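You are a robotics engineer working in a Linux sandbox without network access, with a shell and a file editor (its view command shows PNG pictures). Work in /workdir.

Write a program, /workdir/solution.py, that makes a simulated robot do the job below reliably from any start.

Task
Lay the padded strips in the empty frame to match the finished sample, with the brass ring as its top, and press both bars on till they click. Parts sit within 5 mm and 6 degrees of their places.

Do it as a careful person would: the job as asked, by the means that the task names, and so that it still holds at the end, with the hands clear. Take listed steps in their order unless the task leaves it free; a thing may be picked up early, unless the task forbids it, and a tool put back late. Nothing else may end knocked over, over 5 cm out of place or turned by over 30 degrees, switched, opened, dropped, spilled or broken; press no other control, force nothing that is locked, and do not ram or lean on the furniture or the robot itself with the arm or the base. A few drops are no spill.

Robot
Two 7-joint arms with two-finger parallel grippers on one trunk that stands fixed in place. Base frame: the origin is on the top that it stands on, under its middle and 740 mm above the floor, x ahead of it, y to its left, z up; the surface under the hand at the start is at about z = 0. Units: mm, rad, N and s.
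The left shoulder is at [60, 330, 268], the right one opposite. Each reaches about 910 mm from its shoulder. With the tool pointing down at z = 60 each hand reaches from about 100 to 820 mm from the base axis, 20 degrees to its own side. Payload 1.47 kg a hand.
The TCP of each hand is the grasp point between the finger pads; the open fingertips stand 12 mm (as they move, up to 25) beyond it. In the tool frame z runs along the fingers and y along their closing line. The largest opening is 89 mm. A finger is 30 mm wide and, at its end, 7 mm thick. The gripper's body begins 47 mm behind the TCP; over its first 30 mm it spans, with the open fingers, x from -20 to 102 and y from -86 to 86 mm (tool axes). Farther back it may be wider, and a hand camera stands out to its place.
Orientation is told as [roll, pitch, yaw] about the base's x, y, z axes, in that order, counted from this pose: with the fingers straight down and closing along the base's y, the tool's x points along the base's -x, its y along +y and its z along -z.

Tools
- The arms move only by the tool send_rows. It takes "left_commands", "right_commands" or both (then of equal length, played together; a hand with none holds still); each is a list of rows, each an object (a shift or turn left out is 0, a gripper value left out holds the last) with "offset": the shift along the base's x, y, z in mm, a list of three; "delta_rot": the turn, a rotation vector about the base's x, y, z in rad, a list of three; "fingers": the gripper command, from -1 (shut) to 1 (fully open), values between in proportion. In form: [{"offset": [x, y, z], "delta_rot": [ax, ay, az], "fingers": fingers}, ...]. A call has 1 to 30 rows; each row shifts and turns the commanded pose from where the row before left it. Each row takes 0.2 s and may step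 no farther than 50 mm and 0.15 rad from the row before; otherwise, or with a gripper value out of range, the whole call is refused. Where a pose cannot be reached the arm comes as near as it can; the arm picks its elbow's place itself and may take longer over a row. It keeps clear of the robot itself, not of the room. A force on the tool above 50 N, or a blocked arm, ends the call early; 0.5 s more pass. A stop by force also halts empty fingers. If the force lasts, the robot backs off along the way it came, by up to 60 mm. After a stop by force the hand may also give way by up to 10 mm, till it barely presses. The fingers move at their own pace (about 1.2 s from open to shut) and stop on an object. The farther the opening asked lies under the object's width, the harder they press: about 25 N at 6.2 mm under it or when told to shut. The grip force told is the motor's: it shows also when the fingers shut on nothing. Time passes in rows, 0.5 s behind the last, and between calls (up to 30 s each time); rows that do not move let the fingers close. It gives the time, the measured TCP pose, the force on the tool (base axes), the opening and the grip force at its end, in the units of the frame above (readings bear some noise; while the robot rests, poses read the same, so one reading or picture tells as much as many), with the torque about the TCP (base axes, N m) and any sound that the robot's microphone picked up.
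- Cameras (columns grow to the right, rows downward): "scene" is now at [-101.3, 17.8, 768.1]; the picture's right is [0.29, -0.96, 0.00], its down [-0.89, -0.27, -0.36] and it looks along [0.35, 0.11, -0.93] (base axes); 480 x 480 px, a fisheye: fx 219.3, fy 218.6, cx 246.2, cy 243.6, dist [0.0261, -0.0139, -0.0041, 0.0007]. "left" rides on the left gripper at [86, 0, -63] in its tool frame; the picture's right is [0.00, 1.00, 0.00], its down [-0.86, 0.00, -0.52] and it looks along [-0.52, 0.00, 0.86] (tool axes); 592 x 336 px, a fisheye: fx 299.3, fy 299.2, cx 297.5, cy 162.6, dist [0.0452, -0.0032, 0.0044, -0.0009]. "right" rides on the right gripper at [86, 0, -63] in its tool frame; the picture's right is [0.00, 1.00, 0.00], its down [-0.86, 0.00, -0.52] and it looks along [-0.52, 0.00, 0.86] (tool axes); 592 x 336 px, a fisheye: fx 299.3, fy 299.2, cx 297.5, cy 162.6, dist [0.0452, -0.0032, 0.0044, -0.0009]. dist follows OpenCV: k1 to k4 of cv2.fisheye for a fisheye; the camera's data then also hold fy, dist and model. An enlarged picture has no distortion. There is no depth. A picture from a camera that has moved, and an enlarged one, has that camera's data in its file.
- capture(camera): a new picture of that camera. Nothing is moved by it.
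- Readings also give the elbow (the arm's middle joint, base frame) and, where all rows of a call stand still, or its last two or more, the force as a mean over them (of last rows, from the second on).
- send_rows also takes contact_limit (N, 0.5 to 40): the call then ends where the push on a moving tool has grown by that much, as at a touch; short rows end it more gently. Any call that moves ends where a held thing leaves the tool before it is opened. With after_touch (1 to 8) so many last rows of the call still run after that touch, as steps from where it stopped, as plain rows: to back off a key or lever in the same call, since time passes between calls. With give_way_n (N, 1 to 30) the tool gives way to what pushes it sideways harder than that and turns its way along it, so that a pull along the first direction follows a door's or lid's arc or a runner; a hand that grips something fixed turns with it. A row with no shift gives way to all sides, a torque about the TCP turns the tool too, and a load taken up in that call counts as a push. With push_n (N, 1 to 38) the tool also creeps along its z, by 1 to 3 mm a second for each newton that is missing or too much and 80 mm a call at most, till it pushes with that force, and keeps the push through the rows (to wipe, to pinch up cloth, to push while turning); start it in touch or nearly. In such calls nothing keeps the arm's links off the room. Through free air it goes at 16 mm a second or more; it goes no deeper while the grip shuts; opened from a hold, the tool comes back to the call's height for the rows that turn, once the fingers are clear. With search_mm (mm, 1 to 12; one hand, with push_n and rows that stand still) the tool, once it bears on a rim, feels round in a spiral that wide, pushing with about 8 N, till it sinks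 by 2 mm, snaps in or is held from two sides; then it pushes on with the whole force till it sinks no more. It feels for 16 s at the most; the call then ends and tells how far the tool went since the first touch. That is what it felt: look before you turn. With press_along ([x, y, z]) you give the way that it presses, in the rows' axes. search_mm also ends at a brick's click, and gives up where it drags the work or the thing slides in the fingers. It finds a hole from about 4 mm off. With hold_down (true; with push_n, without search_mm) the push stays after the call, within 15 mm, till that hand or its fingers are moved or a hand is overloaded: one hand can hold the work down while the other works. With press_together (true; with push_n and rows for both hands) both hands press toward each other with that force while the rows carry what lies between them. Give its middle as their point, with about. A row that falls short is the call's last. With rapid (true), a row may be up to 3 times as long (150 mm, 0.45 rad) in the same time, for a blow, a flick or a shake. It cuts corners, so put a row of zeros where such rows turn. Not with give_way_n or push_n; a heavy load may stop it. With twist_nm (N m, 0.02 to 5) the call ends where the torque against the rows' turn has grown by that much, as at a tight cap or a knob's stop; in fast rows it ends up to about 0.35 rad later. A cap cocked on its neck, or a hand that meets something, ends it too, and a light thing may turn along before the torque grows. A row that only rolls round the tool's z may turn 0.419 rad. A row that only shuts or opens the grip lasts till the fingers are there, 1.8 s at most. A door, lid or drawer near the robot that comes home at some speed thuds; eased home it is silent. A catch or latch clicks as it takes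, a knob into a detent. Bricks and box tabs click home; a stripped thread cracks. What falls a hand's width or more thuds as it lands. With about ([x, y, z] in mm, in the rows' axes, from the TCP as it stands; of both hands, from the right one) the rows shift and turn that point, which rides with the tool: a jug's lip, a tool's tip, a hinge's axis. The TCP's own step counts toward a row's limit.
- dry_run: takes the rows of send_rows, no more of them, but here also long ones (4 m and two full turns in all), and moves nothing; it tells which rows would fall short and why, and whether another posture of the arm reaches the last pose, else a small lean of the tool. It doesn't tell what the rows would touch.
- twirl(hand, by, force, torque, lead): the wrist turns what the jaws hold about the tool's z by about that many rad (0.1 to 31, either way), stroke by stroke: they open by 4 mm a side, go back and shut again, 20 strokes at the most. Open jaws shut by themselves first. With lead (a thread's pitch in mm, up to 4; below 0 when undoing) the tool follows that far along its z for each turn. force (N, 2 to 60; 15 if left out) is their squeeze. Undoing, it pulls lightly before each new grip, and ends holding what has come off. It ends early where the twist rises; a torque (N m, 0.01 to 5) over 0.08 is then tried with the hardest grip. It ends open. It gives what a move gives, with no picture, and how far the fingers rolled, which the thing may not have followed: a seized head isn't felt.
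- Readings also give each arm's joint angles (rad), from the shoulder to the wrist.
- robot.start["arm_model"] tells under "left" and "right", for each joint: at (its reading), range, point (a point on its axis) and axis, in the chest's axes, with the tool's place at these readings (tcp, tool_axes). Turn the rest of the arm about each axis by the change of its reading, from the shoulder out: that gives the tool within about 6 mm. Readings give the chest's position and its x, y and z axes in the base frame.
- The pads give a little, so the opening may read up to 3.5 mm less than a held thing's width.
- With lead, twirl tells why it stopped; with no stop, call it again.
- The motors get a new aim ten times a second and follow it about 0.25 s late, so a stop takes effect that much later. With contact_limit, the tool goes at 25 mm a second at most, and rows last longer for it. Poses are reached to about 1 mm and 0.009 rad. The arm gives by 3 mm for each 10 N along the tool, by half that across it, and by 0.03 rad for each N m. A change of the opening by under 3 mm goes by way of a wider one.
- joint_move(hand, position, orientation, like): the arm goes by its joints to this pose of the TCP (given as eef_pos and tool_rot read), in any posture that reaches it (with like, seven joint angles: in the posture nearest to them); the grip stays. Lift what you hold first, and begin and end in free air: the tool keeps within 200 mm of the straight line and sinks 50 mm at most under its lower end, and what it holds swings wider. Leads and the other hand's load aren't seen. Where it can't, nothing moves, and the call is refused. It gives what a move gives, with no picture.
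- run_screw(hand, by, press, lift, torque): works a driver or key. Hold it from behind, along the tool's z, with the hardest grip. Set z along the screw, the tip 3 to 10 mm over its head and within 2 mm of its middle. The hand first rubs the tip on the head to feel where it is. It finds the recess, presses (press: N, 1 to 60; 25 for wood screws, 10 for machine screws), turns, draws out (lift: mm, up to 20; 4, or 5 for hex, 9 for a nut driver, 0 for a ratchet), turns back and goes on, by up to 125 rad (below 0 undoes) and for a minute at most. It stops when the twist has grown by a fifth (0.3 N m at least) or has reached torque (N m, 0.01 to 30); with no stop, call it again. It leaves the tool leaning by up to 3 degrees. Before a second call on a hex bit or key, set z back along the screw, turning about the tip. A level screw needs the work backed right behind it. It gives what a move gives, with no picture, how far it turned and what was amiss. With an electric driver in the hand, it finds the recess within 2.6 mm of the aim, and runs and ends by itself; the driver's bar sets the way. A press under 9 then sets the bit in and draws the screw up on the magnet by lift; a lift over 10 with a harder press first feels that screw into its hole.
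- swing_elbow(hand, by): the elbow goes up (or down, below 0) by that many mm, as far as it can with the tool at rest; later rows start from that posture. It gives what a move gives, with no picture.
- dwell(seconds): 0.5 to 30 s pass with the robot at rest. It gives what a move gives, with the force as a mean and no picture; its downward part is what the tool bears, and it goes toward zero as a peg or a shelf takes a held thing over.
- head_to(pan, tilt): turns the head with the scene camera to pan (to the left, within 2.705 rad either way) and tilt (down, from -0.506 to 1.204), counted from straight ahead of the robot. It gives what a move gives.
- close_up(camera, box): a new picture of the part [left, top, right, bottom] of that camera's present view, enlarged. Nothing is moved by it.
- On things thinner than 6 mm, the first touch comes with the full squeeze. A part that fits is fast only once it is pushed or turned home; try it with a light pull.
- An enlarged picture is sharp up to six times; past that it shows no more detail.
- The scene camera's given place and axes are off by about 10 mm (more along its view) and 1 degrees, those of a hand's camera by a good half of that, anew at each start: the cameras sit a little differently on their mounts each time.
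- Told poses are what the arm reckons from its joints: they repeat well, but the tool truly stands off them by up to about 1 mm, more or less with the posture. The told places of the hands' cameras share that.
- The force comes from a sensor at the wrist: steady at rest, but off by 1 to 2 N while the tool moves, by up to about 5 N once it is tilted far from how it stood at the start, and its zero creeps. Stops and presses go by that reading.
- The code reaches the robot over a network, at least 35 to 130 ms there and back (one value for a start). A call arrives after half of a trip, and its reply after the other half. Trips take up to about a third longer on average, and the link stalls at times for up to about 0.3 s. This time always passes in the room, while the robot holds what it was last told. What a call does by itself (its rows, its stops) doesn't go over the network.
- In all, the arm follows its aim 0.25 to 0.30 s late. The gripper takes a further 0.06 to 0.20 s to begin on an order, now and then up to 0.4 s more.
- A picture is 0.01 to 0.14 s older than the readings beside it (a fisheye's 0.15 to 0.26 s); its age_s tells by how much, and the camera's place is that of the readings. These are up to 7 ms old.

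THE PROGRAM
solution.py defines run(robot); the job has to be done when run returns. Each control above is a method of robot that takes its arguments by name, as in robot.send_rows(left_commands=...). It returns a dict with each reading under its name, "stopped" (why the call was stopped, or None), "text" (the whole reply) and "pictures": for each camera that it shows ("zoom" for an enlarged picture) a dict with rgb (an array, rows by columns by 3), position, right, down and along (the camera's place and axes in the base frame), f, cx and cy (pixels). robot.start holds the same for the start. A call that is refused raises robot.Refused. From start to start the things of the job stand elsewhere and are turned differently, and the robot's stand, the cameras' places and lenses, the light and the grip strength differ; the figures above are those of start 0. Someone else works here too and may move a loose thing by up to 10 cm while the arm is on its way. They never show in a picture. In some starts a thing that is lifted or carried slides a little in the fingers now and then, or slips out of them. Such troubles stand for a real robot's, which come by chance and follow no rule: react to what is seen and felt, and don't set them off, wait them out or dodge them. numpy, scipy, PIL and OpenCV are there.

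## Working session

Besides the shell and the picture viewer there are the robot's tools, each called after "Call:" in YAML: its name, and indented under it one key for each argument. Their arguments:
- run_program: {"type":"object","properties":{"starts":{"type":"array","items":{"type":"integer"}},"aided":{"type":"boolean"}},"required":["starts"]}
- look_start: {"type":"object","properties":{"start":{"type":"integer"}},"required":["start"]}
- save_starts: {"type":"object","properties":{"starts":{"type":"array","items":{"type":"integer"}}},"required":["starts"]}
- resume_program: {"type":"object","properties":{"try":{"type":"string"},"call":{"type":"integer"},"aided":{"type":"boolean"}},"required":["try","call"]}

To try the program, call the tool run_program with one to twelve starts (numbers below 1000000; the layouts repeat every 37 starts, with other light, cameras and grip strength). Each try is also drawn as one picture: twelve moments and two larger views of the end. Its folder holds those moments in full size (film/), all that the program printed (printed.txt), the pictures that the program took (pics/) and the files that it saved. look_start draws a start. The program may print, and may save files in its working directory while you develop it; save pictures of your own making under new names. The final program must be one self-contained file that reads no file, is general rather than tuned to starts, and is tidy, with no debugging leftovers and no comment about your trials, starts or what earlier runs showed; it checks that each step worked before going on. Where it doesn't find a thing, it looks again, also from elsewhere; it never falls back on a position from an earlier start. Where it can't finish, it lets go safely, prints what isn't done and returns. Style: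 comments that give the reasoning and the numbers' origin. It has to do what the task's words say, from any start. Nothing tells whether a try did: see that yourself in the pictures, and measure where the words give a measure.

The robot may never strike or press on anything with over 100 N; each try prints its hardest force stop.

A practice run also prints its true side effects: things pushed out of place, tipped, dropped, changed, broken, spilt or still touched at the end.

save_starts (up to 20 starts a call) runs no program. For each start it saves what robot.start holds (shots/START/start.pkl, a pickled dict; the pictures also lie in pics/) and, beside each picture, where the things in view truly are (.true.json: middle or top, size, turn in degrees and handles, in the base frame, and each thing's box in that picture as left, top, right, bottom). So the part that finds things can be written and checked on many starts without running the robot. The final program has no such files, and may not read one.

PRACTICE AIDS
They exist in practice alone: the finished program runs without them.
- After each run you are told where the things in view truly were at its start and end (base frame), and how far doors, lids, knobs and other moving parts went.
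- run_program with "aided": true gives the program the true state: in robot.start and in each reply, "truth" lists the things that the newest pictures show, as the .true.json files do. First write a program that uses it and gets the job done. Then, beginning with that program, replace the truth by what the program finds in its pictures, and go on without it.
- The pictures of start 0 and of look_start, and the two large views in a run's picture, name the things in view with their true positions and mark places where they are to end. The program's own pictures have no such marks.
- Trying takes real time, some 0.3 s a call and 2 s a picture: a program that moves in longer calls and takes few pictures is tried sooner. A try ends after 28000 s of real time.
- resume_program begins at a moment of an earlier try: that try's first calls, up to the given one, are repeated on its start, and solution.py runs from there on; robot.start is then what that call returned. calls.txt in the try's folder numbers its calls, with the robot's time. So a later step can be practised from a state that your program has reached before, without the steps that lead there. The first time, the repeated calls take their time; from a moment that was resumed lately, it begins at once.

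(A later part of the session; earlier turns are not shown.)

```bash
cd /workdir && sed -n 1,520p src/e_job.py
```

```text
# ---------------------------------------------------------------------------- the job

DEPTH = 5.5       # how far the tips reach down a strip's sides; it drops that far when let go
ASIDE = 3.5       # how far off its place a strip is lowered: more than all errors together
OVERRUN = 0.4     # how far past its place it is slid, which closes up the ones before it
TIPPED = 1.0      # a strip on its side falls onto its backing from atan(9 / 10) = 0.73 rad on
HOVER = 112.0     # from this height the hand's camera sees all four rails
SNAP = 1.5        # how far a bar sinks as it clicks, felt with the fingertips
DIP = 8.0         # in a tight gap, how much lower one end is held than the middle
STEPS = 24        # allowed for one part; it needs two, and two more each time it is put down
TOP = FLOOR + HIGH
LEANS = (0, 0.3, -0.3, 0.45, -0.45, 0.6, -0.6, 0.85, -0.85)   # of a hand, to get past the robot


@dataclass
class Grasp:
    arm: Arm
    part: Part
    tool: Pose
    held: Pose      # the part in the tool's axes
    width: float    # of the part between the fingers
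    opening: float  # of the fingers on their way down
    direct: bool    # held like this, the part can go straight to its place
    slid: bool = False    # it may hang lower or more aslant than held says
    tries: int = 0        # how often it has set out for its place in this hold


def load_of(part, held):
    """A held part as balls in the tool's axes."""
    radius = part.half[2] + 2
    ends = held([(radius - 2 - part.half[0], 0, 0), (part.half[0] + 2 - radius, 0, 0)])
    return chain(*ends, radius)


def near_any(point, places):
    return any(np.linalg.norm((point - place)[:2]) < 28 for place in places)


def lifted(tool, by):
    """Drawn back along the fingers."""
    return tool.shifted(-by * tool.R[:, 2])


class Job:
    def __init__(self, robot):
        self.robot, self.readings, self.furniture = robot, dict(robot.start), []
        self.arms = [Arm(robot, hand, self.readings, self.furniture) for hand in HANDS]
        self.arms[0].other, self.arms[1].other = self.arms[::-1]
        self.scene_mount = np.zeros(6)
        self.frame = self.sample = self.lay = self.chart = self.holding = None
        self.parts, self.ready = [], False

    # ------------------------------------------------------------------------ finding things

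    def scene(self, box=None):
        if box is None:
            return View(self.robot.capture(camera="scene")["pictures"]["scene"], self.scene_mount)
        reply = self.robot.close_up(camera="scene", box=[int(np.clip(v, 0, 480)) for v in box])
        return View(reply["pictures"]["zoom"], self.scene_mount)

    def block_sample(self, view):
        view.block_box(self.sample, (-130, -150, -50), (130, 150, 20))

    def read_the_sample(self):
        """Looks up the pattern, enlarged so that its seams show."""
        for pan in (0.0, 0.3, -0.3):
            # At this tilt the picture's middle rows hold the whole table and the easel.
            self.robot.head_to(pan=pan, tilt=1.1)
            self.robot.dwell(seconds=0.5)
            u, v = find_sample(self.scene())
            found = read_sample(self.scene((u - 45, v - 45, u + 45, v + 45)))
            if found:
                break
        else:
            raise Trouble("the sample can't be made out")
        if pan:
            self.robot.head_to(pan=0.0, tilt=1.1)
            self.robot.dwell(seconds=0.5)
        self.sample, self.lay, colours = found
        self.parts = []
        for n, x, y, length, along_x in cabin():
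            along = self.lay @ (X if along_x else Y)
            slot = Pose(self.lay @ (x, y, FLOOR + HIGH / 2), np.array([along, np.cross(Z, along), Z]).T)
            self.parts.append(Part(colours[n], (length, WIDE if n else SQUARE, HIGH), slot))
        for side in (1, -1):
            self.parts.append(Part("brown", BAR, Pose((0, side * PEG_ACROSS, RAIL + BAR[2] / 2))))

    def survey(self):
        """Charts the table from the scene camera, with both arms out of the way."""
        for arm in self.arms:
            arm.park()
        views = [self.scene(box) for box in ((50, 135, 260, 345), (146, 120, 346, 320),
                                             (232, 135, 442, 345))]
        body = np.vstack([POLE] + [arm.body() for arm in self.arms])
        for view in views:
            view.block_balls(body[:, :3], body[:, 3] + 8)
            self.block_sample(view)
        self.chart = Chart(views, (-40, -1020), (820, 1020))
        # The easel: the leaning sample with all behind it, and the ledge that it stands on.
        foot = Pose.flat(*self.sample.p[:2], 0, np.arctan2(*self.sample.R[1::-1, 0]))
        self.furniture[:] = self.chart.find_walls() + [
            (self.sample, (-118, -125, -200), (118, 145, 8)), (foot, (-105, -75, 0), (105, 150, 35))]

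    def calibrate(self, arm):
        """Finds the hand camera's true place, and with it the frame's; then feels for the felt."""
        for _ in range(3):
            bearing = np.arctan2(*(self.frame.p - arm.shoulder)[1::-1])
            views, turns = [], (0.5, 1.7, 2.9, 4.1, 5.5)
            for k, psi in enumerate(turns):
                z = (215, 150)[k % 2]
                # The camera's axis leans 0.55 rad back toward the tool.
                poses = [Pose.flat(*self.frame.p[:2], z, bearing + psi + more)
                         @ Pose(X * (CAMERA[0] - 0.42 * (z + 50)), DOWN) for more in (0, 0.25, -0.25)]
                poses = [p.shifted(-back * turn(Z, bearing) @ X) for back in (0, 50, 100) for p in poses]
                good = np.flatnonzero(arm.feasible(poses, arm.opening)[1] > 10)
                if len(good):
                    arm.travel(poses[good[0]])
                    views.append(arm.look())
                    if len(views) == 1:
                        self.spot_frame(views[0])
            found = len(views) >= 3 and fit_mount(views, self.frame)
            if found:
                arm.mount, self.frame = found
                break
            self.survey()
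            self.spot_frame(self.chart)
        else:
            raise Trouble(f"the {arm.hand} hand's views of the frame don't agree")
        R = turn(Z, -0.3) @ straight_down(arm.pose)
        poses = [Pose(self.frame.p + (FLOOR + fingertip(0)) * Z + back * turn(Z, bearing) @ X, R)
                 for back in (0, -60, 60)]
        good = np.flatnonzero(arm.feasible(poses, 0)[1] > 5)
        if len(good):
            touch = poses[good[0]]
            arm.travel(lifted(touch, 70))
            arm.move(lifted(touch, 10), opening=0)
            arm.grip(0)
            if not arm.feel(lifted(touch, -4), 2.5, step=1.5):
                arm.tip_error = np.clip(arm.pose.p[2] - touch.p[2], -2.5, 2.5)
            arm.move(lifted(touch, 90), opening=34)

    def spot_frame(self, source):
        """Finds the frame roughly in a chart or a view, wherever it lies there."""
        if isinstance(source, View):
            self.block_sample(source)
            source = Chart([source], self.frame.p[:2] - 260, self.frame.p[:2] + 260)
        found = source.find_frame()
        if found is None:
            return False
        frame, ring_seen = found
        if not ring_seen:
            if self.frame is None:
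                return False
            quarters = np.round(wrap(self.frame.yaw - frame.yaw) / (np.pi / 2))
            frame = slid(frame, (0, 0, quarters * np.pi / 2))
        self.frame = frame
        return True

    def check_frame(self, arm, view):
        """Measures the frame anew: sliding strips in shifts it, and someone may have moved it."""
        covered = [np.sign(p.slot.p[1]) for p in self.parts if p.is_bar and p.done]
        found = fit_frame(view, self.frame, covered)
        if found is None:
            poses = [arm.pose.shifted((0, 0, up)) for up in (120, 70)]
            for pose, gap in zip(poses, arm.feasible(poses, arm.opening)[1]):
                if gap > 5:
                    arm.move(pose)
                    self.spot_frame(arm.look())
                    break
            return False
        self.frame = found
        return True

    def blobs(self, chart, colour):
        """The chart's patches of a colour that may be loose parts."""
        allowed = self.free_table(chart.points)
        if colour == "brown":
            allowed &= (~chart.within(self.frame, np.array([OUTER, OUTER]), 9)
                        | chart.within(self.frame, np.array([INNER, INNER]), -12))
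        if colour == "yellow":
            allowed &= ~chart.within(self.frame @ Pose(Y * RING), np.array([17, 17]))
        for part in self.parts:
            if part.done and kind(part) == colour:
                allowed &= ~chart.within(self.frame @ part.slot, part.half, 7)
        # A strip that fell may show its grey backing.
        turned_over = colour not in ("white", "brown") and any(
            part.fell and not part.done and kind(part) == colour for part in self.parts)
        return chart.blobs(colour, allowed) + (self.blobs(chart, "white") if turned_over else [])

    def assign(self, chart, parts):
        """Gives these parts the chart's patches that suit their lengths and are no other's."""
        for colour in {kind(part) for part in parts}:
            wanted = [part for part in parts if kind(part) == colour]
            others = [p for p in self.parts if kind(p) == colour and p.pose and p not in wanted]
            blobs = [b for b in self.blobs(chart, colour)
                     if not near_any(b.pose.p, [p.pose.p for p in others if not p.done])]
            # The further columns stand for not being seen: a misfit of 30 mm is as likely.
            cost = np.hstack([np.full((len(wanted), len(blobs)), 99.0), np.full((len(wanted),) * 2, 30.0)])
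            for (i, part), (j, blob) in itertools.product(enumerate(wanted), enumerate(blobs)):
                short = part.size[0] - blob.length
                if not near_any(blob.pose.p, part.mirages):
                    cost[i, j] = 12 + short / 10 if blob.cut and short > 12 else abs(short)
            for i, j in zip(*linear_sum_assignment(cost)):
                if j < len(blobs):
                    wanted[i].pose = Pose(blobs[j].pose.p * (1, 1, 0) + 13 * Z, blobs[j].pose.R)

    def resurvey(self):
        """Finds all loose parts anew; those out of the scene camera's sight keep their places."""
        self.survey()
        loose = [p for p in self.parts if not p.done and (
            p.pose is None or self.chart.seen[self.chart.within(Pose(p.pose.p), p.half)].all())]
        for part in loose:
            part.pose = None
        self.assign(self.chart, loose)

    def search(self, part):
        """Takes a few wide views with the hands, first of what the scene camera can't see."""
        points = self.chart.points[::8, ::8]
        # The parts are laid out for both hands to reach, round the frame.
        likely = np.where(self.chart.seen[::8, ::8], 0.05, 1.0) * self.free_table(points)
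        likely *= np.exp(-(np.linalg.norm(points - self.frame.p, axis=-1) / 600) ** 4)
        poses = [Pose.flat(x, y, 250, yaw) @ Pose(R=DOWN) for x, y, yaw in itertools.product(
            range(100, 700, 110), range(-690, 700, 115), np.arange(8) * np.pi / 4)]
        sights = np.array([in_sight(pose, points) for pose in poses])
        free = np.array([arm.feasible(poses, arm.opening)[1] > 15 for arm in self.arms])
        for _ in range(5):
            worth = (sights * likely * part.searched).sum((1, 2)) * free
            # The arm that is down already is preferred, as a change of arms takes long.
            worth *= [[0.5 if arm.parked else 1] for arm in self.arms]
            k, i = np.unravel_index(worth.argmax(), worth.shape)
            part.searched = part.searched * np.where(sights[i], 0.5, 1)
            self.arms[k].travel(poses[i])
            view, middle = self.view_for(part, self.arms[k]), poses[i].p[:2]
            part.searched *= np.where(sights[i] & view.shows(view.project(points)), 0.05, 1)
            self.assign(Chart([view], middle - 340, middle + 340),
                        [p for p in self.left_over() if p.pose is None])
            if part.pose:
                return
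        # It may have been passed over after all; those places get another and milder look.
        part.mirages.clear()
        part.doubts += 1
        raise Trouble(f"{part} is nowhere to be seen")

    def view_for(self, part, arm):
        """A hand's view without the sample and the laid strips that could be taken for the part."""
        view = arm.look()
        self.block_sample(view)
        for other in self.parts:
            if other.done and kind(other) == kind(part):
                view.block_box(self.frame @ other.slot, -other.half - 2, other.half + 2)
        return view

    def look_at(self, part, margin=20.0, opposite=None):
        """A view of the part and that much round it: if it can be had, close, aslant and broadside.

        Broadside, a long strip fits into the picture and shows which of its sides is cloth.
        Each view is taken from a new place, as glare or a shadow may have spoilt the last.
        """
        level, half = part.footprint()
        points = level(box_points(-(half + margin) * (1, 1, 0), (half + margin) * (1, 1, 0), 5))
        # How high the tool stands; how far the camera is behind and beside the part, by its height.
        z, slant, side, yaw = np.array(list(itertools.product(
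            (115, 170, 250), (0.5, 0.25, 0.7), (0, 0.45, -0.45), np.arange(16) * np.pi / 8))).T
        height = z - CAMERA[2] - HIGH
        places = np.stack([CAMERA[0] - slant * height, side * height, z], 1)
        poses = [Pose.flat(*level.p[:2], 0, level.yaw + a) @ Pose(p, DOWN) for a, p in zip(yaw, places)]
        eyes = np.array([pose(CAMERA) for pose in poses])
        across = level.inv()(eyes)[:, 1] / height
        if opposite is None:
            across = np.abs(across)
        else:
            across *= -np.sign(level.inv()(opposite.pose.p)[1])
        liking = (25 * np.mean([in_sight(pose, points) for pose in poses], 1) - z / 60
                  + 10 * np.minimum(across, 0.45) - 3 * np.abs(slant - 0.5) - 2 * np.abs(side))
        for eye in part.eyes:
            liking -= 3 * np.exp(-((eyes - eye) ** 2).sum(1) / 70 ** 2)
        grasp, ways = self.best_grasp(part), []
        for arm in self.arms:
            q, gaps = arm.feasible(poses, arm.opening)
            effort = np.abs(q - arm.q).max(1) / 2 + 3 * (grasp is not None and grasp.arm is not arm)
            ways += [(effort[i] - liking[i], arm.hand, i, arm) for i in np.flatnonzero(gaps > 10)]
        if not ways:
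            raise self.mirage(part, f"no hand can look at {part}")
        *_, i, arm = min(ways)
        part.eyes.append(eyes[i])
        note("look", arm.hand, z=z[i], slant=slant[i], side=side[i], across=across[i])
        arm.travel(poses[i])
        return self.view_for(part, arm)

    def in_frame(self, point):
        return np.abs(self.frame.inv()(point)[:2]).max() < OUTER + 10

    def guesses(self, part, view):
        """Level poses and lengths to start from: the last known, and the view's patches."""
        around, eye = part.pose.p[:2], view.pose.p
        yield part.pose.level(), part.size[0]
        for blob in self.blobs(Chart([view], around - 240, around + 240), kind(part)):
            short, fell_in = part.size[0] - blob.length, self.in_frame(blob.pose.p)
            if short > -60 and (short < 45 or blob.cut or fell_in):
                # Its middle is half-way up a tray's step, or else it fell on the strips in the frame.
                for z in (13, 33)[:1 + fell_in]:
                    place = eye + (blob.pose.p - eye) * (eye[2] - z - 3) / (eye[2] - Chart.HEIGHT)
                    yield Pose(place - 3 * Z, blob.pose.R), blob.length

    def locate(self, part, view):
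        """Finds the part in a hand's view near where it was last seen, telling it by its length."""
        fits = [Patch([view], part, guess).fit(length) for guess, length in self.guesses(part, view)]
        note("locate", part, *[(fmt(f.pose), fmt(f.length), fmt(f.score), min(f.ends)) for f in fits])
        # Parts bear out 0.7 of their area or more.
        fits = [fit for fit in fits if fit.score > max(0.4, 0.6 - 0.07 * part.doubts)
                and not near_any(fit.pose.p, part.mirages)]
        # One view doesn't tell the height, which leaves the length open by up to 10 mm.
        suiting = [fit for fit in fits if abs(fit.length - part.size[0]) < 12 + 4 * part.doubts]
        if suiting:
            part.pose = max(suiting, key=lambda fit: (
                fit.score + 0.15 * min(fit.ends) - abs(fit.length - part.size[0]) / 50
                - np.linalg.norm(fit.pose.p - part.pose.p) / 500)).pose
            return True
        for fit in fits:
            if near_any(fit.pose.p, [part.pose.p]) and min(fit.ends) > 0:
                self.exchange(part, fit)
        return False

    def exchange(self, part, fit):
        """Where what was taken for the part is another strip of its colour, the two change places."""
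        for other in self.left_over():
            if other is not part and kind(other) == kind(part) and abs(other.size[0] - fit.length) < 8:
                part.mirages.append(fit.pose.p)
                elsewhere = other.pose and not near_any(other.pose.p, part.mirages)
                part.pose = other.pose if elsewhere else None
                other.pose, other.mirages = fit.pose, []
                raise Trouble(f"what was taken for {part} is {other}")

    def find(self, part):
        """Looks ever more widely until a hand's view shows the part; gives that view."""
        if part.pose is None:
            self.resurvey()
        if part.pose is None:
            self.search(part)
        # Someone may have moved it by up to 100 mm.
        for margin in (20, 100):
            view = self.look_at(part, margin)
            if self.locate(part, view):
                return view
        raise self.mirage(part, f"{part} isn't where it seemed to be")

    @staticmethod
    def mirage(part, why):
        """Gives up the part's place, so that it is next looked for elsewhere."""
        part.mirages.append(part.pose.p)
        part.pose = None
        return Trouble(why)

    def measure(self, part):
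        """Finds just how the part lies, and tells whether both its ends were seen."""
        views = [self.find(part)]
        grasp, guess = self.best_grasp(part), part.pose.level()
        # The view from just over the grasp is the most exact; after doubts others are tried too.
        if grasp and part.doubts % 3 < 2:
            self.approach(grasp, part)
            views.append(self.view_for(part, grasp.arm))
        else:
            views.append(self.look_at(part, opposite=views[0]))
        grounds = (0, FLOOR, RAIL, TOP) if self.in_frame(part.pose.p) else (0, TRAY)
        while True:
            patch = Patch(views, part, guess).fit(part.size[0])
            fit = fit_lying(views, part, patch.pose, grounds)
            note("fit", part, fit.pose, q=patch.score, L=patch.length, o=fit.score, e=patch.ends, truth=true_of(part, fit.pose))
            dump("fit", views, part, guess)
            if min(patch.score, fit.score + 0.2) < max(0.4, 0.6 - 0.05 * part.doubts):
                part.doubts += 1
                raise Trouble(f"the views of {part} don't agree")
            part.pose, misfit = fit.pose, abs(patch.length - part.size[0])
            if len(views) > 2 or (upright(fit.pose) and min(patch.ends) > 0 and misfit < 6):
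                break
            # A look from the other side shows a hidden end, and which side is the backing.
            views.append(self.look_at(part, opposite=views[0]))
        if misfit > 9:
            self.exchange(part, patch)
        if misfit > 9 + 3 * part.doubts:
            raise self.mirage(part, f"what was taken for {part} is {patch.length:.0f} mm long")
        return min(patch.ends) > 0 and misfit < 9

    # ------------------------------------------------------------------------ taking and moving

    def slot_tools(self, part, held):
        """The tool's poses with the part in its place, either way round."""
        return [self.frame @ part.slot @ Pose(R=turn(Z, a)) @ held.inv() for a in (0, np.pi)]

    def overlooks(self, tool):
        """Poses turned like tool whose camera stands just inside the frame's nearest rail."""
        R = straight_down(tool)
        middle = self.frame.p + 32 * R[:, 0] + HOVER * Z
        toward = (tool.p - middle) * (1, 1, 0)
        return [Pose(middle + share * toward, R) for share in (0, 0.4, 0.8)]

    def way_in(self, arm, part, held):
        """A pose to look at the frame from and the pose that lays the part, or None."""
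        ways = []
        for tool in self.slot_tools(part, held):
            # The same hand must reach where it presses the part afterward.
            presses = [Pose(tool.p + tool.R[:, 0] * (held.p[0] + along), tool.R)
                       for along in (0, PEG_ALONG, -PEG_ALONG)[:3 if part.is_bar else 1]]
            poses = self.overlooks(tool) + [tool, lifted(tool, 40)] + presses
            q, gaps = arm.feasible(poses, part.size[1] + 8, NO_LOAD)
            for i in range(3):
                if min(gaps[3:].min(), gaps[i] - 5) > 0:
                    cost = np.abs(q[i] - arm.q).max() + i + max(0, 25 - gaps[3]) / 10
                    ways.append((cost, poses[i], tool))
        return min(ways, key=lambda way: way[0])[1:] if ways else None

    @staticmethod
    def holds(part, pose, skew):
        """The ways to take the part from above with the fingers turned by skew, and their costs.

        Each is a grasp that has no arm yet.
        """
        up = np.abs(pose.R[2]).argmax()
        # A part that isn't upright is taken by its face and backing, so that it can be tipped.
        ways = [(pose, 1 if up == 2 else 2)]
        if up == 2 and part.is_square:
            ways.append((pose @ Pose.flat(0, 0, 0, np.pi / 2), 1))
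        elif up == 2 and part.size[0] < 75:
            ways.append((pose, 0))
        # A bar's hard cap must lie wholly between the pads.
        depth = CAP + 2 if part.is_bar else DEPTH
        # 5 mm at each finger; where they didn't get down, on the part or beside it, less or more.
        room = (10, 7, 14)[len(part.failed) % 3]
        for (pose, closing), flip in itertools.product(ways, (1, -1)):
            z, y = pose.R[:, up] * np.sign(pose.R[2, up]), flip * pose.R[:, closing]
            top = Pose(pose.p + z * part.half[up], np.array([np.cross(y, z), y, z]).T)
            half, width = part.half[3 - up - closing], part.size[closing]
            opening = room + min(width / np.cos(skew) + 30 * np.tan(skew),
                                 width * np.cos(skew) + 2 * half * np.sin(skew))
            # The camera sees 68 mm along a held part on its own side; the end must show.
            best = min(0, 68 - half)
            offsets = {best, *(s * max(0, half - 14) for s in (-1, -0.6, -0.3, 0.3, 0.6, 1))}
            for offset, lean, twist in itertools.product(offsets, LEANS, {skew, -skew}):
                square, tool = (lifted(top @ Pose((offset, 0, -depth), turn(Z, a) @ turn(Y, lean) @ DOWN),
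                                       fingertip(width)) for a in (0, twist))
                plain = (lean == skew == 0 and closing == 1 and upright(pose)
                         and -0.3 * half <= offset - best <= (half < 50) * 0.3 * half)
                # Fingers that shut askew turn the part square to them, more or less.
                yield (abs(offset - best) / 15 + abs(lean) * 10 + 2 * (closing == 0),
                       Grasp(None, part, tool, square.inv() @ pose, width, min(opening, 89), plain, skew > 0))

    def crowding(self, part, tools, openings):
        """For each of the hand's poses, a cost of coming near other parts, or too near the table."""
        near = [(p.pose, -p.half, p.half) for p in self.parts if p.pose and p is not part]
        balls = np.array([np.column_stack([tool(hand[:, :3]), hand[:, 3]])
                          for tool, hand in zip(tools, map(hand_balls, openings))])
        return (2 * np.maximum(0, 4 - box_gaps(balls, near))
                + 100 * ((balls[..., 2] - balls[..., 3]).min(1) < 2))

    def best_grasp(self, part, pose=None, skews=(0, 0.3, 0.6)):
        """The best way to take the part as it lies, or None; askew only if no other is left."""
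        costs, grasps = zip(*self.holds(part, pose or part.pose, skews[0]))
        tools, ranked = [g.tool for g in grasps], []
        costs = costs + self.crowding(part, tools, [g.opening for g in grasps])
        for arm in self.arms:
            q, gaps = arm.feasible(tools + [lifted(t, 45) for t in tools], grasps[0].opening, NO_LOAD)
            gaps = gaps.reshape(2, -1).min(0)
            for i in np.flatnonzero(gaps > 0):
                failed = sum(g.arm is arm and np.linalg.norm(g.tool.p - tools[i].p) < 15
                             and np.trace(g.tool.R.T @ tools[i].R) > 2.96 for g in part.failed)
                ranked.append((costs[i] + 20 * failed + np.abs(q[i] - arm.q).max() + 2 * arm.parked
                               + np.interp(gaps[i], (0, 3, 20), (20, 4, 0)), arm, grasps[i]))
        # Putting it down to take it anew is worth a cost of 25.
        best = (80, None)
        for cost, arm, grasp in sorted(ranked, key=lambda r: r[0]):
            if cost >= best[0]:
                break
            direct = grasp.direct and self.way_in(arm, part, grasp.held) is not None
            if cost + 25 * (not direct) < best[0]:
                best = (cost + 25 * (not direct),
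                        replace(grasp, arm=arm, direct=direct, tool=lifted(grasp.tool, arm.tip_error),
                                held=grasp.held.shifted(Z * arm.tip_error)))
        return self.best_grasp(part, pose, skews[1:]) if best[1] is None and skews[1:] else best[1]

    def take(self, part):
        """Grips the part and lifts it clear, unless it lies close enough to its place to be pushed."""
        whole = self.measure(part)
        grasp, near_home = self.best_grasp(part), self.nearly_home(part)
        if grasp is None or (len(part.failed) > 2 and not near_home):
            self.shove(part)
            return
        # With an end hidden it could be the other strip of its colour: it's put out in the open.
        arm, grasp.direct = grasp.arm, grasp.direct and whole
        self.approach(grasp, part)
        if near_home:
            if not part.is_bar:
                self.push_home(arm, part)
            self.press_home(arm, part, arm.clicks)
            return
        if not arm.feel(grasp.tool):
            part.failed.append(grasp)
            raise Trouble(f"the fingers didn't get down beside {part}")
        arm.settle(grasp.tool, 0.6)
        arm.grip(0)
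        note("grip", arm.hand, arm.pose, want=grasp.tool.p, width=arm.opening, direct=grasp.direct, skew=grasp.slid)
        # The opening reads about 0.2 mm under the size, so it tells a strip's width from its height.
        gripped, part.not_up = arm.opening, None
        if abs(gripped + 0.2 - grasp.width) > (1.0 if grasp.width < 21 else 2.0):
            part.misgrips += 1
            if (part.misgrips < 2 and not grasp.slid) or gripped < STEM - 2:
                if HIGH - 1.2 < gripped < WIDE + 0.8:
                    part.not_up = np.abs(part.pose.R[2]).argmax()
                arm.grip(grasp.opening)
                raise Trouble(f"the fingers shut to {gripped:.1f} mm on {part}")
            # It lies aslant, then. On bare table it will come to lie on one of its faces.
            grasp.width, grasp.slid, grasp.direct = gripped, True, False
        part.misgrips = 0
        # The pads have put it midway between them.
        held = arm.pose.inv() @ grasp.tool @ grasp.held
        grasp.held = Pose(held.p * (1, 0, 1), grasp.held.R)
        arm.load = load_of(part, grasp.held)
        self.holding = grasp
        lowest = (arm.pose(arm.load[:, :3])[:, 2] - arm.load[:, 3]).min()
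```

```bash
cd /workdir && sed -n 520,1024p src/e_job.py; cat src/f_run.py
```

```text
        lowest = (arm.pose(arm.load[:, :3])[:, 2] - arm.load[:, 3]).min()
        arm.move(arm.aim.shifted(Z * 12), arm.aim.shifted(Z * max(20, CLUTTER + 18 - lowest)), step=15)
        self.still_held(grasp, part)

    def shove(self, part):
        """Pushes a part that can't be gripped by 35 mm toward more room, with the shut fingers."""
        level, half = part.footprint()
        room, pushes = self.room(~self.occupied(part)), []
        outline = box_points(-half * (1, 1, 0), half * (1, 1, 0), 5)
        spots = [(s * X, 0) for s in (1, -1)] + [(s * Y, at) for s in (1, -1) for at in (-0.7, 0, 0.7)]
        for (way, at), yaw, lean in itertools.product(spots, np.arange(8) * np.pi / 4, LEANS):
            R = turn(Z, yaw) @ turn(Y, lean) @ DOWN
            # The shut fingertips measure 30 by 14 mm. They go down 4 mm behind it, half-way.
            tips = box_points((-15, -7, fingertip(0)), (15, 7, fingertip(0))) @ R.T
            back = np.abs(way) @ half + (tips @ way).max() + 4
            start = level @ Pose(X * at * half[0] - way * back - Z * tips[:, 2].min(), R)
            ahead = self.chart.at(room, level(outline + 35 * way))
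            pushes.append((start, level.R @ way * 39, 10 * abs(lean) - np.minimum(ahead, 25).mean()))
        starts, ways, costs = zip(*pushes)
        costs, ranked = costs + self.crowding(part, starts, [0] * len(starts)), []
        for arm in self.arms:
            poses = [*starts, *(s.shifted(Z * 45) for s in starts), *map(Pose.shifted, starts, ways)]
            gaps = arm.feasible(poses, 0)[1].reshape(3, -1).min(0)
            ranked += [(costs[i] - min(gaps[i], 10) + 20 * near_any(starts[i].p, part.shoved), i, arm)
                       for i in np.flatnonzero(gaps > 0)]
        part.failed.clear()
        if not ranked:
            part.doubts += 1
            raise Trouble(f"no hand can get at {part}")
        _, i, arm = min(ranked, key=lambda r: r[0])
        start = lifted(starts[i], arm.tip_error)
        note("shove", arm.hand, start, way=ways[i], cost=_)
        part.shoved.append(start.p)
        arm.grip(0)
        arm.travel(start.shifted(Z * 45))
        if arm.feel(start):
            # A strip slides at under 1 N; more means that it has met something.
            arm.feel(start.shifted(ways[i]), 3.0)
            part.pose = part.pose.shifted((arm.pose.p - start.p) * (0.9, 0.9, 0))
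        arm.move(arm.aim.shifted(-0.1 * ways[i]), arm.aim.shifted(Z * 50 - 0.1 * ways[i]))
        arm.grip(32)

    def free_table(self, points):
        """Which of the points are clear of the furniture and of the robot's white feet."""
        free = points[..., 0] > 0
        for arm in self.arms:
            free &= np.linalg.norm((points - arm.shoulder)[..., :2], axis=-1) > 70
        for pose, low, high in self.furniture:
            free &= box_distance(pose.inv()(points), low, high) > 5
        return free

    def occupied(self, part):
        """The chart's cells that the frame, the other loose parts, furniture or robot stand on."""
        chart = self.chart
        taken = ~self.free_table(chart.points) | chart.within(Pose(), np.array([50, 50]))
        taken |= chart.within(self.frame, np.array([OUTER, RING + 15]), 10)
        for other in self.left_over():
            if other.pose and other is not part:
                taken |= chart.within(*other.footprint(), 5)
        return taken

    @staticmethod
    def room(free):
        """For each of the chart's cells, how far it is to the nearest one that isn't free."""
        cells = cv2.distanceTransform(np.pad(free, 1).astype(np.uint8), cv2.DIST_L2, 5)
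        return cells[1:-1, 1:-1] * Chart.CELL

    def approach(self, grasp, part):
        """To 45 mm short of the grasp."""
        arm, above = grasp.arm, lifted(grasp.tool, 45)
        try:
            if np.abs(arm.postures([above])[0][0] - arm.q).max() > 0.5:
                arm.travel(above)
            arm.move(above, opening=grasp.opening)
        except Trouble:
            part.failed.append(grasp)
            raise
        if abs(arm.opening - grasp.opening) > 1.5:
            arm.grip(grasp.opening)

    def let_go(self, part, pose):
        self.holding.arm.load, self.holding, part.pose = NO_LOAD, None, pose
        part.failed, part.mirages, part.searched = [], [], 1.0

    def still_held(self, grasp, part):
        if grasp.arm.opening < grasp.width - 5:
            raise Trouble(f"{part} slipped out of the fingers")

    def in_hand(self, grasp, part, view):
        """Measures how the held part sits: between the pads it can only slide and pitch."""
        tool, best = grasp.arm.pose, (0, grasp.held)
        # Its edges can't be told against another part of its colour.
        view = copy.copy(view)
        for other in self.parts:
            if other is not part and other.pose and kind(other) == kind(part):
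                pose = self.frame @ other.slot if other.done else other.pose
                view.block_box(pose, -other.half - 3, other.half + 3)
        for along in sorted(np.arange(-198, 199, 9), key=abs):
            guess = grasp.held @ Pose(X * along)
            if abs(guess.p[0]) < part.half[0] + 10 and best[0] < 0.55:
                # Most often it sits as it was taken, so that is believed more readily.
                for belief, depth, pitch in ((1.0, 0.3, 0.004), (0.8, 2.5, 0.08)):
                    fit = fit_part([view], part, tool @ guess, (5, 0.5, depth, 0.002, pitch, 0.005),
                                   (5, 2.5, 1))
                    # The end under the camera tells the place well; the far one only roughly.
                    near, far = fit.ends[::1 if guess.R[0, 0] > 0 else -1]
                    sure = (fit.score * top_agrees(view, part, fit.pose) * belief
                            * (near if near >= 0 else far / 2) * (0.8 if along else 1))
                    best = max(best, (sure, tool.inv() @ fit.pose), key=lambda b: b[0])
        note("in hand", grasp.held, best[1], sure=best[0])
        dump("hand", [view], part, tool @ grasp.held, tool=tool)
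        return best

    def set_down(self, grasp, part):
        """Puts the part on bare table where it can be taken better, tipping it toward upright."""
        arm, now = grasp.arm, grasp.arm.pose @ grasp.held
        up = np.abs(part.pose.R[2]).argmax()
        y = grasp.held.R[1].round()
        z = np.eye(3)[up] * np.sign(part.pose.R[2, up])
        level = np.array([np.cross(y, z), y, z])
        # Rolled about x, the face that looks along +y or -y comes up.
        way = 0 if upright(part.pose) or grasp.slid else level[1, 2] or 1
        bare = self.chart.like["wood"] > 0.5
        bare = cv2.morphologyEx(bare.astype(np.uint8), cv2.MORPH_CLOSE, self.chart.disc(3)) > 0
        room = self.room(bare & ~self.occupied(part))
        balls = np.vstack([hand_balls(grasp.width + 8), arm.load])
        places = self.chart.points[::12, ::12][room[::12, ::12] > 30] * (1, 1, 0)
        spots = []
        for yaw in np.arange(0, 2 * np.pi, np.pi / 8):
            rest = part.resting(0, 0, turn(Z, yaw) @ turn(X, way * TIPPED) @ level, 0)
            centres = (rest @ grasp.held.inv())(balls[:, :3])
            low = centres[:, 2] - balls[:, 3] < CLUTTER
            spare = (self.chart.at(room, places[:, None] + centres[low]) - balls[low, 3]).min(1)
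            # The chart is good to about 10 mm. Close to the robot the hands can hardly turn.
            spots += [(np.linalg.norm(p - now.p) / 200 + np.linalg.norm(p - self.frame.p) / 100
                       - min(s, 40) / 8 + max(0, 250 - p[0]) / 40, rest.shifted(p), yaw)
                      for p, s in zip(places, spare) if s > 16]
        spots = sorted(spots, key=lambda s: s[0])[:900]
        tools = [s[1] @ grasp.held.inv() for s in spots]
        q, gaps = arm.feasible(tools + [t.shifted(Z * 60) for t in tools], grasp.width + 8)
        gaps = gaps.reshape(2, -1).min(0)
        order = sorted(np.flatnonzero(gaps > 12), key=lambda i: spots[i][0] + np.abs(q[i] - arm.q).max())
        if not order:
            self.survey()
            raise Trouble(f"there is no room to put {part} down")

        def outcome(i):
            rest, yaw = spots[i][1:]
            return part.resting(*rest.p[:2], turn(Z, yaw) @ turn(X, way * np.pi / 2) @ level, 0)

        def handy(i):
            again = self.best_grasp(part, outcome(i), skews=(0,))
            return again and again.direct

        placers = [a for a in self.arms if self.way_in(a, part, Pose(Z * 28, DOWN))]
        likely = [i for i in order if any(270 < np.hypot(*(spots[i][1].p - a.shoulder)[:2]) < 660
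                                          for a in placers)]
        i = next((i for i in likely[:12] if handy(i)), order[0])
        tool = tools[i]
        note("set down", spots[i][1], tool, way=way)
        # Should it have to be put down again, this spot may be to blame.
        self.chart.like["wood"][self.chart.within(Pose(spots[i][1].p), np.array([15, 15]))] = 0
        arm.travel(tool.shifted(Z * 60))
        self.still_held(grasp, part)
        if grasp.slid:
            # Its lower end touches first; 8 N turn it level between the pads.
            arm.feel(tool.shifted(Z * -8), 8.0)
        else:
            arm.move(tool.shifted(Z * 28))
            arm.feel(tool.shifted(Z * -6), 2.0)
            if arm.pose.p[2] > tool.p[2] + 0.75 * TRAY:
                grasp.tries += 1
                raise Trouble(f"{part} met something above the table")
        note("down", arm.pose, want=tool.p, force=arm.force)
        # It is let go while it bears on the table: falling even 1 mm would swing a tipped one
        # back over its edge. Then it leans on the lower finger, which is drawn out level.
        arm.grip(grasp.width + 5)
        self.let_go(part, outcome(i))
        part.fell |= bool(way or grasp.slid)
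        peek(arm, part)
        out = lifted(arm.aim, 12)
        if way:
            out.p[2] = arm.aim.p[2] + 2
        arm.move(out, step=3)
        peek(arm, part)
        arm.move(lifted(out, 15), lifted(out, 15).shifted(Z * 50))

    # ------------------------------------------------------------------------ laying

    def over_frame(self, grasp, part):
        """Carries the part over the frame and measures both; gives the pose that lays it."""
        arm = grasp.arm
        for _ in range(3):
            way = self.way_in(arm, part, grasp.held)
            if way is None:
                break
            arm.travel(way[0])
            self.still_held(grasp, part)
            view, hover = arm.look(), arm.aim
            held = self.check_hold(grasp, part, view)
            if held is None:
                part.doubts += 1
                grasp.slid, grasp.direct = True, False
                raise Trouble(f"{part} doesn't sit in the fingers as it was taken")
            grasp.held, arm.load = held, load_of(part, held)
            # Held near its end, the hand's own small turns would swing the other end too far.
            if abs(held.p[0]) > 0.7 * part.half[0] + 2:
                break
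            view.block_box(hover @ held, -part.half - 2, part.half + 2)
            if self.check_frame(arm, view):
                note("frame", self.frame)
                return max(self.slot_tools(part, held), key=lambda t: t.R[:, 1] @ way[1].R[:, 1])
        grasp.direct = False
        raise Trouble(f"{part} can't be laid as it is held, or the frame isn't where it was")

    def check_hold(self, grasp, part, view):
        """How the part sits in the hand, or None. A slide is believed once two views show it."""
        arm, hover, pale = grasp.arm, grasp.arm.aim, part.colour in CHECKS
        asides = [hover.shifted(hover.R @ by) for by in
                  ((110, 0, 0), (0, 150, 0), (0, -150, 0), (70, 0, 0), (0, 0, -80))]
        poses = [p for p, gap in zip(asides, arm.feasible(asides, arm.opening)[1]) if gap > 5]
        # Pale cloth in the hand's shadow hardly shows against the felt, so it isn't tried there.
        poses = [None] * (not pale) + poses
        # One that has pitched between the pads still fits a level hold by about 0.55.
        need = 0.3 if pale else max(0.3, 0.62 - 0.1 * part.doubts)
        seen, best = [grasp.held], (need, None)
        for k, pose in enumerate(poses):
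            if pose:
                arm.move(pose)
                view = arm.look()
            self.still_held(grasp, part)
            sure, held = self.in_hand(grasp, part, view)
            if sure > 0.3:
                if any(abs(held.p[0] - other.p[0]) < 3 for other in seen):
                    best = max(best, (sure, held), key=lambda b: b[0])
                seen.append(held)
            if best[1] and best[0] > (0.6 if pale else 0.75) - 0.05 * k:
                break
        return best[1]

    def room_for_tips(self, grasp, tool):
        """How far over the pose tool the fingertips stay just above the strips that lie there."""
        reach = fingertip(grasp.width) + grasp.arm.tip_error
        tips = tool([(x, s * (grasp.width / 2 + 3.5), reach) for x in (-15, 15) for s in (1, -1)])
        over_strips = any(box_distance((self.frame @ p.slot).inv()(tips)[:, :2], -p.half[:2],
                                       p.half[:2]).min() < 2 for p in self.parts if p.done)
        return (TOP + 1.0 - tips[:, 2].min()) * over_strips

    def free_sides(self, part):
        """The ways along and across a strip's place in which nothing has been laid yet."""
        away, axis = self.frame.R @ self.lay @ (-1, 1, 0), self.frame.R @ part.slot.R[:, 0]
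        return axis * (axis @ away), away - axis * (axis @ away)

    def lay_strip(self, grasp, part):
        arm = grasp.arm
        home = self.over_frame(grasp, part)
        rise = max(1.2, self.room_for_tips(grasp, home))
        along, across = self.free_sides(part)
        against_rail = (self.frame.R @ part.slot.p) @ across > INNER - WIDE
        # After a misfit it starts farther off, to sweep home whatever stuck out into its place;
        # but over a rail with pegs there is no more room than 4.5 mm.
        aside = ASIDE * (1, 2.5, 4.5)[part.misfits % 3]
        by_along, by_across = (min(aside, 4.5) * way if against_rail and abs(way @ self.frame.R[:, 1]) > 0.5
                               else aside * way for way in (along, across))
        note("lay", home, rise=rise, tight=against_rail, aside=aside)
        start = home.shifted(by_along + by_across)
        arm.move(start.shifted(Z * 60), start.shifted(Z * (HIGH + 8)))
        part.misfits += 1
        if against_rail:
            # The gap is hardly wider than the strip. The rail is lower than the strips, so this
            # one is first slid against them over it; then its leading end is dipped, to meet
            # the end rail while the other end still clears the one opposite.
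            step = RAIL - FLOOR
            high = self.lower(grasp, part, start.shifted(Z * step), max(rise - step, 2.5))
            level = home.shifted(by_along - OVERRUN * across + Z * (step + high))
            arm.move(level, step=2)
            arm.settle(level)
            note("level", arm.pose, want=level.p, force=arm.force)
            middle = Pose((self.frame @ part.slot).p)
            dipped = middle @ Pose(R=turn(np.cross(along, Z), DIP / part.half[0])) @ middle.inv() @ home
            # It no longer presses on its neighbours, or it would drag the frame along by them.
            end = dipped.shifted(Z * max(DIP + high - 0.5, self.room_for_tips(grasp, dipped))
                                 - 2 * OVERRUN * along)
            lag = (arm.aim.p - arm.pose.p) * (1, 1, 0)
            end = end.shifted(Z * self.lower(grasp, part, end.shifted(by_along + lag), 0))
        else:
            end = home.shifted(Z * self.lower(grasp, part, start, rise) - OVERRUN * (along + across))
        arm.move(end, step=2)
        arm.settle(end)
        note("end", arm.pose, want=end.p, force=arm.force, turn=rotvec(end.R @ arm.pose.R.T))
        self.still_held(grasp, part)
        arm.grip(grasp.width + 7)
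        self.let_go(part, self.frame @ part.slot)
        self.press_home(arm, part, arm.clicks)

    @staticmethod
    def lower(grasp, part, floor, height):
        """Lowers the held part to that height over the pose floor; gives the height it's left at."""
        arm = grasp.arm
        if arm.feel(floor.shifted(Z * height), 3.0):
            return height
        met = arm.pose.p[2] - floor.p[2]
        note("lower", arm.pose, met=met, force=arm.force)
        # Rails and strips stand 8 to 18 mm over the felt. A touch much lower than that only
        # means that the part hangs low in the fingers; a higher one, that it hangs aslant.
        if met > HIGH + 1:
            grasp.slid, grasp.direct = True, False
        if met > 4.5:
            raise Trouble(f"{part} met something {met:.1f} mm too high")
        return max(height, met + 1)

    def nearly_home(self, part):
        """Whether the part lies flat in its place, or a strip so near that a finger can't go between."""
        off = (self.frame @ part.slot).inv() @ part.pose
        if not upright(off) or abs(off.p[2]) > 3:
            return False
        if part.is_bar:
            return np.abs(off.p).max() < 3 and abs(np.sin(off.yaw)) < 0.04
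        along, across = np.array(self.free_sides(part)) @ (part.pose.p - self.frame(part.slot.p))
        skew = np.sin(2 * off.yaw) / 2 if part.is_square else np.sin(off.yaw)
        return -3 < along < part.half[0] and -3 < across < 25 and abs(skew) < 0.35

    def push_home(self, arm, part):
        """Pushes a strip into its place with the shut fingers, from the side and then the end."""
        along, across = self.free_sides(part)
        tool = max(self.slot_tools(part, Pose(Z * (fingertip(0) + HIGH / 2 - DEPTH), DOWN)),
                   key=lambda t: t.R[:, 1] @ arm.pose.R[:, 1]).shifted(Z * arm.tip_error)
        corners = part.pose(box_points(-part.half, part.half)) - self.frame(part.slot.p)
        # The shut fingertips measure 14 by 30 mm.
        for way, half, finger, abreast in ((across, part.half[1], 7, corners.mean(0) @ along),
                                           (along, part.half[0], 15, 0)):
            out = (corners @ way).max() - half
            if out > 1.5:
                end = tool.shifted(along * abreast + way * (half + finger - OVERRUN))
                start = end.shifted(way * (out + 4))
                note("push", start, out=out)
                arm.travel(lifted(start, 40))
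                arm.grip(0)
                if not arm.feel(start, 3.0):
                    raise Trouble(f"the fingers didn't get down beside {part}")
                arm.move(end, step=3)
                arm.settle(end)
                peek(arm, part)
                arm.move(end.shifted(way * 2), lifted(end.shifted(way * 2), 40))

    def press(self, arm, point, newtons):
        """Presses on a point with the shut fingertips; gives how much higher it felt it."""
        touch = Pose(point + Z * (fingertip(0) + arm.tip_error), straight_down(arm.pose))
        above = lifted(touch, 14)
        if np.linalg.norm((arm.pose.p - touch.p)[:2]) > 2 or arm.opening > 2:
            arm.move(Pose((*arm.aim.p[:2], max(above.p[2], arm.aim.p[2] + 9)), arm.aim.R), above)
            arm.grip(0)
        arm.feel(lifted(touch, -3 - 0.4 * newtons), newtons, step=2.0)
        note("press", newtons, high=arm.pose.p[2] - touch.p[2], force=arm.force)
        return arm.pose.p[2] - touch.p[2]

    def press_home(self, arm, part, clicks):
        """Presses on a part that lies in its place, and calls it done if it lies as it should."""
        place = self.frame @ part.slot
        if part.is_bar:
            # Free of the fingers, it centres itself on the pegs as it is pressed.
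            for along, newtons in ((0, 10.0), (PEG_ALONG, 25.0), (-PEG_ALONG, 25.0), (0, 25.0)):
                proud = self.press(arm, place((along, 0, BAR[2] / 2 - SNAP)), newtons)
                # Still on top of a peg, it isn't forced.
                if abs(proud) > PEG - 3 or (arm.clicks > clicks and abs(proud) < 2):
                    break
            if arm.clicks == clicks:
                print(f"no click was heard from {part}")
        else:
            # A light touch tells whether it lies on the felt; a firm one frees it if it's wedged.
            proud = self.press(arm, place(Z * HIGH / 2), 3.0)
            if proud > 1.5:
                proud = self.press(arm, place(Z * HIGH / 2), 12.0)
        part.done = abs(proud) < 2
        arm.move(arm.aim.shifted(Z * 8), arm.aim.shifted(Z * 55), opening=32)
        if not part.done:
            raise Trouble(f"{part} doesn't lie flat in its place: its top is off by {proud:.1f} mm")
        part.pose = place

    def fit_bar(self, grasp, part):
        arm, clicks = grasp.arm, grasp.arm.clicks
        home = self.over_frame(grasp, part)
        middle = self.frame @ part.slot
        arm.move(home.shifted(Z * 50), home.shifted(Z * (PEG + 5)))
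        # The pegs' chamfers catch it from 1.3 mm off. If it comes down on their tops instead,
        # it is tried that much to each side and turned each way, as along, across and yaw.
        for by in [(0, 0, 0), *(s * np.diag([1.4, 1.1, 0.014])[i] for i in (1, 0, 2) for s in (1, -1)),
                   *box_points((-1.6, -1.3, 0), (1.6, 1.3, 0))[::2]]:
            above = (slid(middle, by) @ middle.inv() @ home).shifted(Z * (PEG + 2.5))
            arm.move(arm.aim.shifted(Z * (above.p[2] - arm.aim.p[2])), above)
            arm.settle(above)
            arm.feel(arm.aim.shifted(Z * -PEG), 8.0, step=1.5)
            note("on pegs", np.array(by), high=arm.pose.p[2] - home.p[2], force=arm.force)
            self.still_held(grasp, part)
            if arm.pose.p[2] - home.p[2] < PEG - 3:
                break
        else:
            raise Trouble(f"{part} doesn't find the pegs")
        arm.grip(grasp.width + 10)
        self.let_go(part, middle)
        self.press_home(arm, part, clicks)

    # ------------------------------------------------------------------------ the whole

    def prepare(self):
        """Reads the sample, finds the frame and the parts, and fits the cameras to them."""
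        if not self.furniture:
            # Nothing is known of the room yet, but straight up from the start the way is free.
            for arm in self.arms:
                arm.joint_move(PARKED)
        self.read_the_sample()
        self.survey()
        if not self.spot_frame(self.chart):
            raise Trouble("the frame can't be found")
        first = self.frame
        for arm in sorted(self.arms, key=lambda a: -np.linalg.norm(a.shoulder - self.frame.p)):
            self.calibrate(arm)
            note("calibrated", arm.hand, self.frame, mount=arm.mount * (1, 1, 1, 100, 100, 100), tip=arm.tip_error)
        # The frame, now known well, shows how far the scene camera's told place is off,
        # provided that it still stands where that camera first saw it.
        self.survey()
        seen = self.chart.find_frame()
        if seen and np.linalg.norm(first.p - seen[0].p) < 6 and np.linalg.norm(self.frame.p - first.p) < 40:
            off = self.frame.p - seen[0].p
            self.scene_mount[:3] += off @ self.chart.views[0].told.R
            self.sample = self.sample.shifted(off)
        else:
            self.spot_frame(self.chart)
        self.resurvey()
        self.ready = True
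        save(self, "prep")

    def step(self):
        """The next thing to do, from what is known now."""
        grasp = self.holding
        if not self.ready:
            self.prepare()
        elif grasp is None:
            self.take(self.left_over()[0])
        elif not grasp.direct or grasp.tries > 1:
            # After two failures in one hold, the hold itself is in doubt.
            grasp.slid |= grasp.tries > 1
            self.set_down(grasp, grasp.part)
        else:
            grasp.tries += 1
            (self.fit_bar if grasp.part.is_bar else self.lay_strip)(grasp, grasp.part)

    def left_over(self):
        return [part for part in self.parts if not part.done]

    def recover(self):
        """After trouble: a lost part is written off, and the hands go up out of the clutter."""
        grasp = self.holding
        if grasp:
            # Fingers that have lost their part need a moment to shut.
            grasp.arm.call("dwell", seconds=0.5)
            if grasp.arm.opening < grasp.width - 5:
                fell_at = grasp.arm.pose @ grasp.held
                self.let_go(grasp.part, Pose.flat(*fell_at.p[:2], 13, fell_at.yaw))
                grasp.part.fell = True
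        for arm in self.arms:
            if arm.pose.p[2] < 95:
                arm.move(arm.aim.shifted(Z * (100 - arm.aim.p[2])), step=15, contact_limit=20)
            if not self.ready:
                # The scene camera is needed next.
                arm.park()

    def attempt(self, action):
        """Tells whether the action went through; if not, says why and makes the hands safe."""
        for next_action in (action, self.recover):
            try:
                next_action()
                return next_action is action
            except FAILURES as why:
                print(why)
        return False

    def work(self):
        """Steps on until all is done, or until STEPS in a row have finished no part."""
        fruitless = 0
        while (self.left_over() or not self.ready) and fruitless < STEPS:
            before = len(self.left_over())
            self.attempt(self.step)
            fruitless += 1 if self.ready else STEPS / 4
            if len(self.left_over()) < before:
                fruitless = 0
                save(self, "p%02d" % (18 - len(self.left_over())))
                note("saved", 18 - len(self.left_over()), real=time.time() - T0)

    def release_here(self):
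        """Lowers what is held onto whatever lies under it and lets go."""
        grasp, arm = self.holding, self.holding.arm
        arm.feel(Pose((*arm.aim.p[:2], 20), arm.aim.R), 3.0)
        arm.grip(grasp.width + 12)
        self.let_go(grasp.part, None)
        self.recover()

    def leave(self):
        """Puts down what is still held and takes both hands away."""
        if self.holding:
            self.attempt(lambda: self.set_down(self.holding, self.holding.part))
        if self.holding:
            self.attempt(self.release_here)
        for arm in self.arms:
            self.attempt(arm.park)


def run(robot):
    job = Job(robot)
    job.work()
    job.leave()
    if not job.ready:
        print("Not done: the sample or the frame couldn't be made out, so nothing was laid.")
    elif job.left_over():
        print("Not done:", ", ".join(map(str, job.left_over())))
    else:
        print("All strips are laid and both bars are on.")
```

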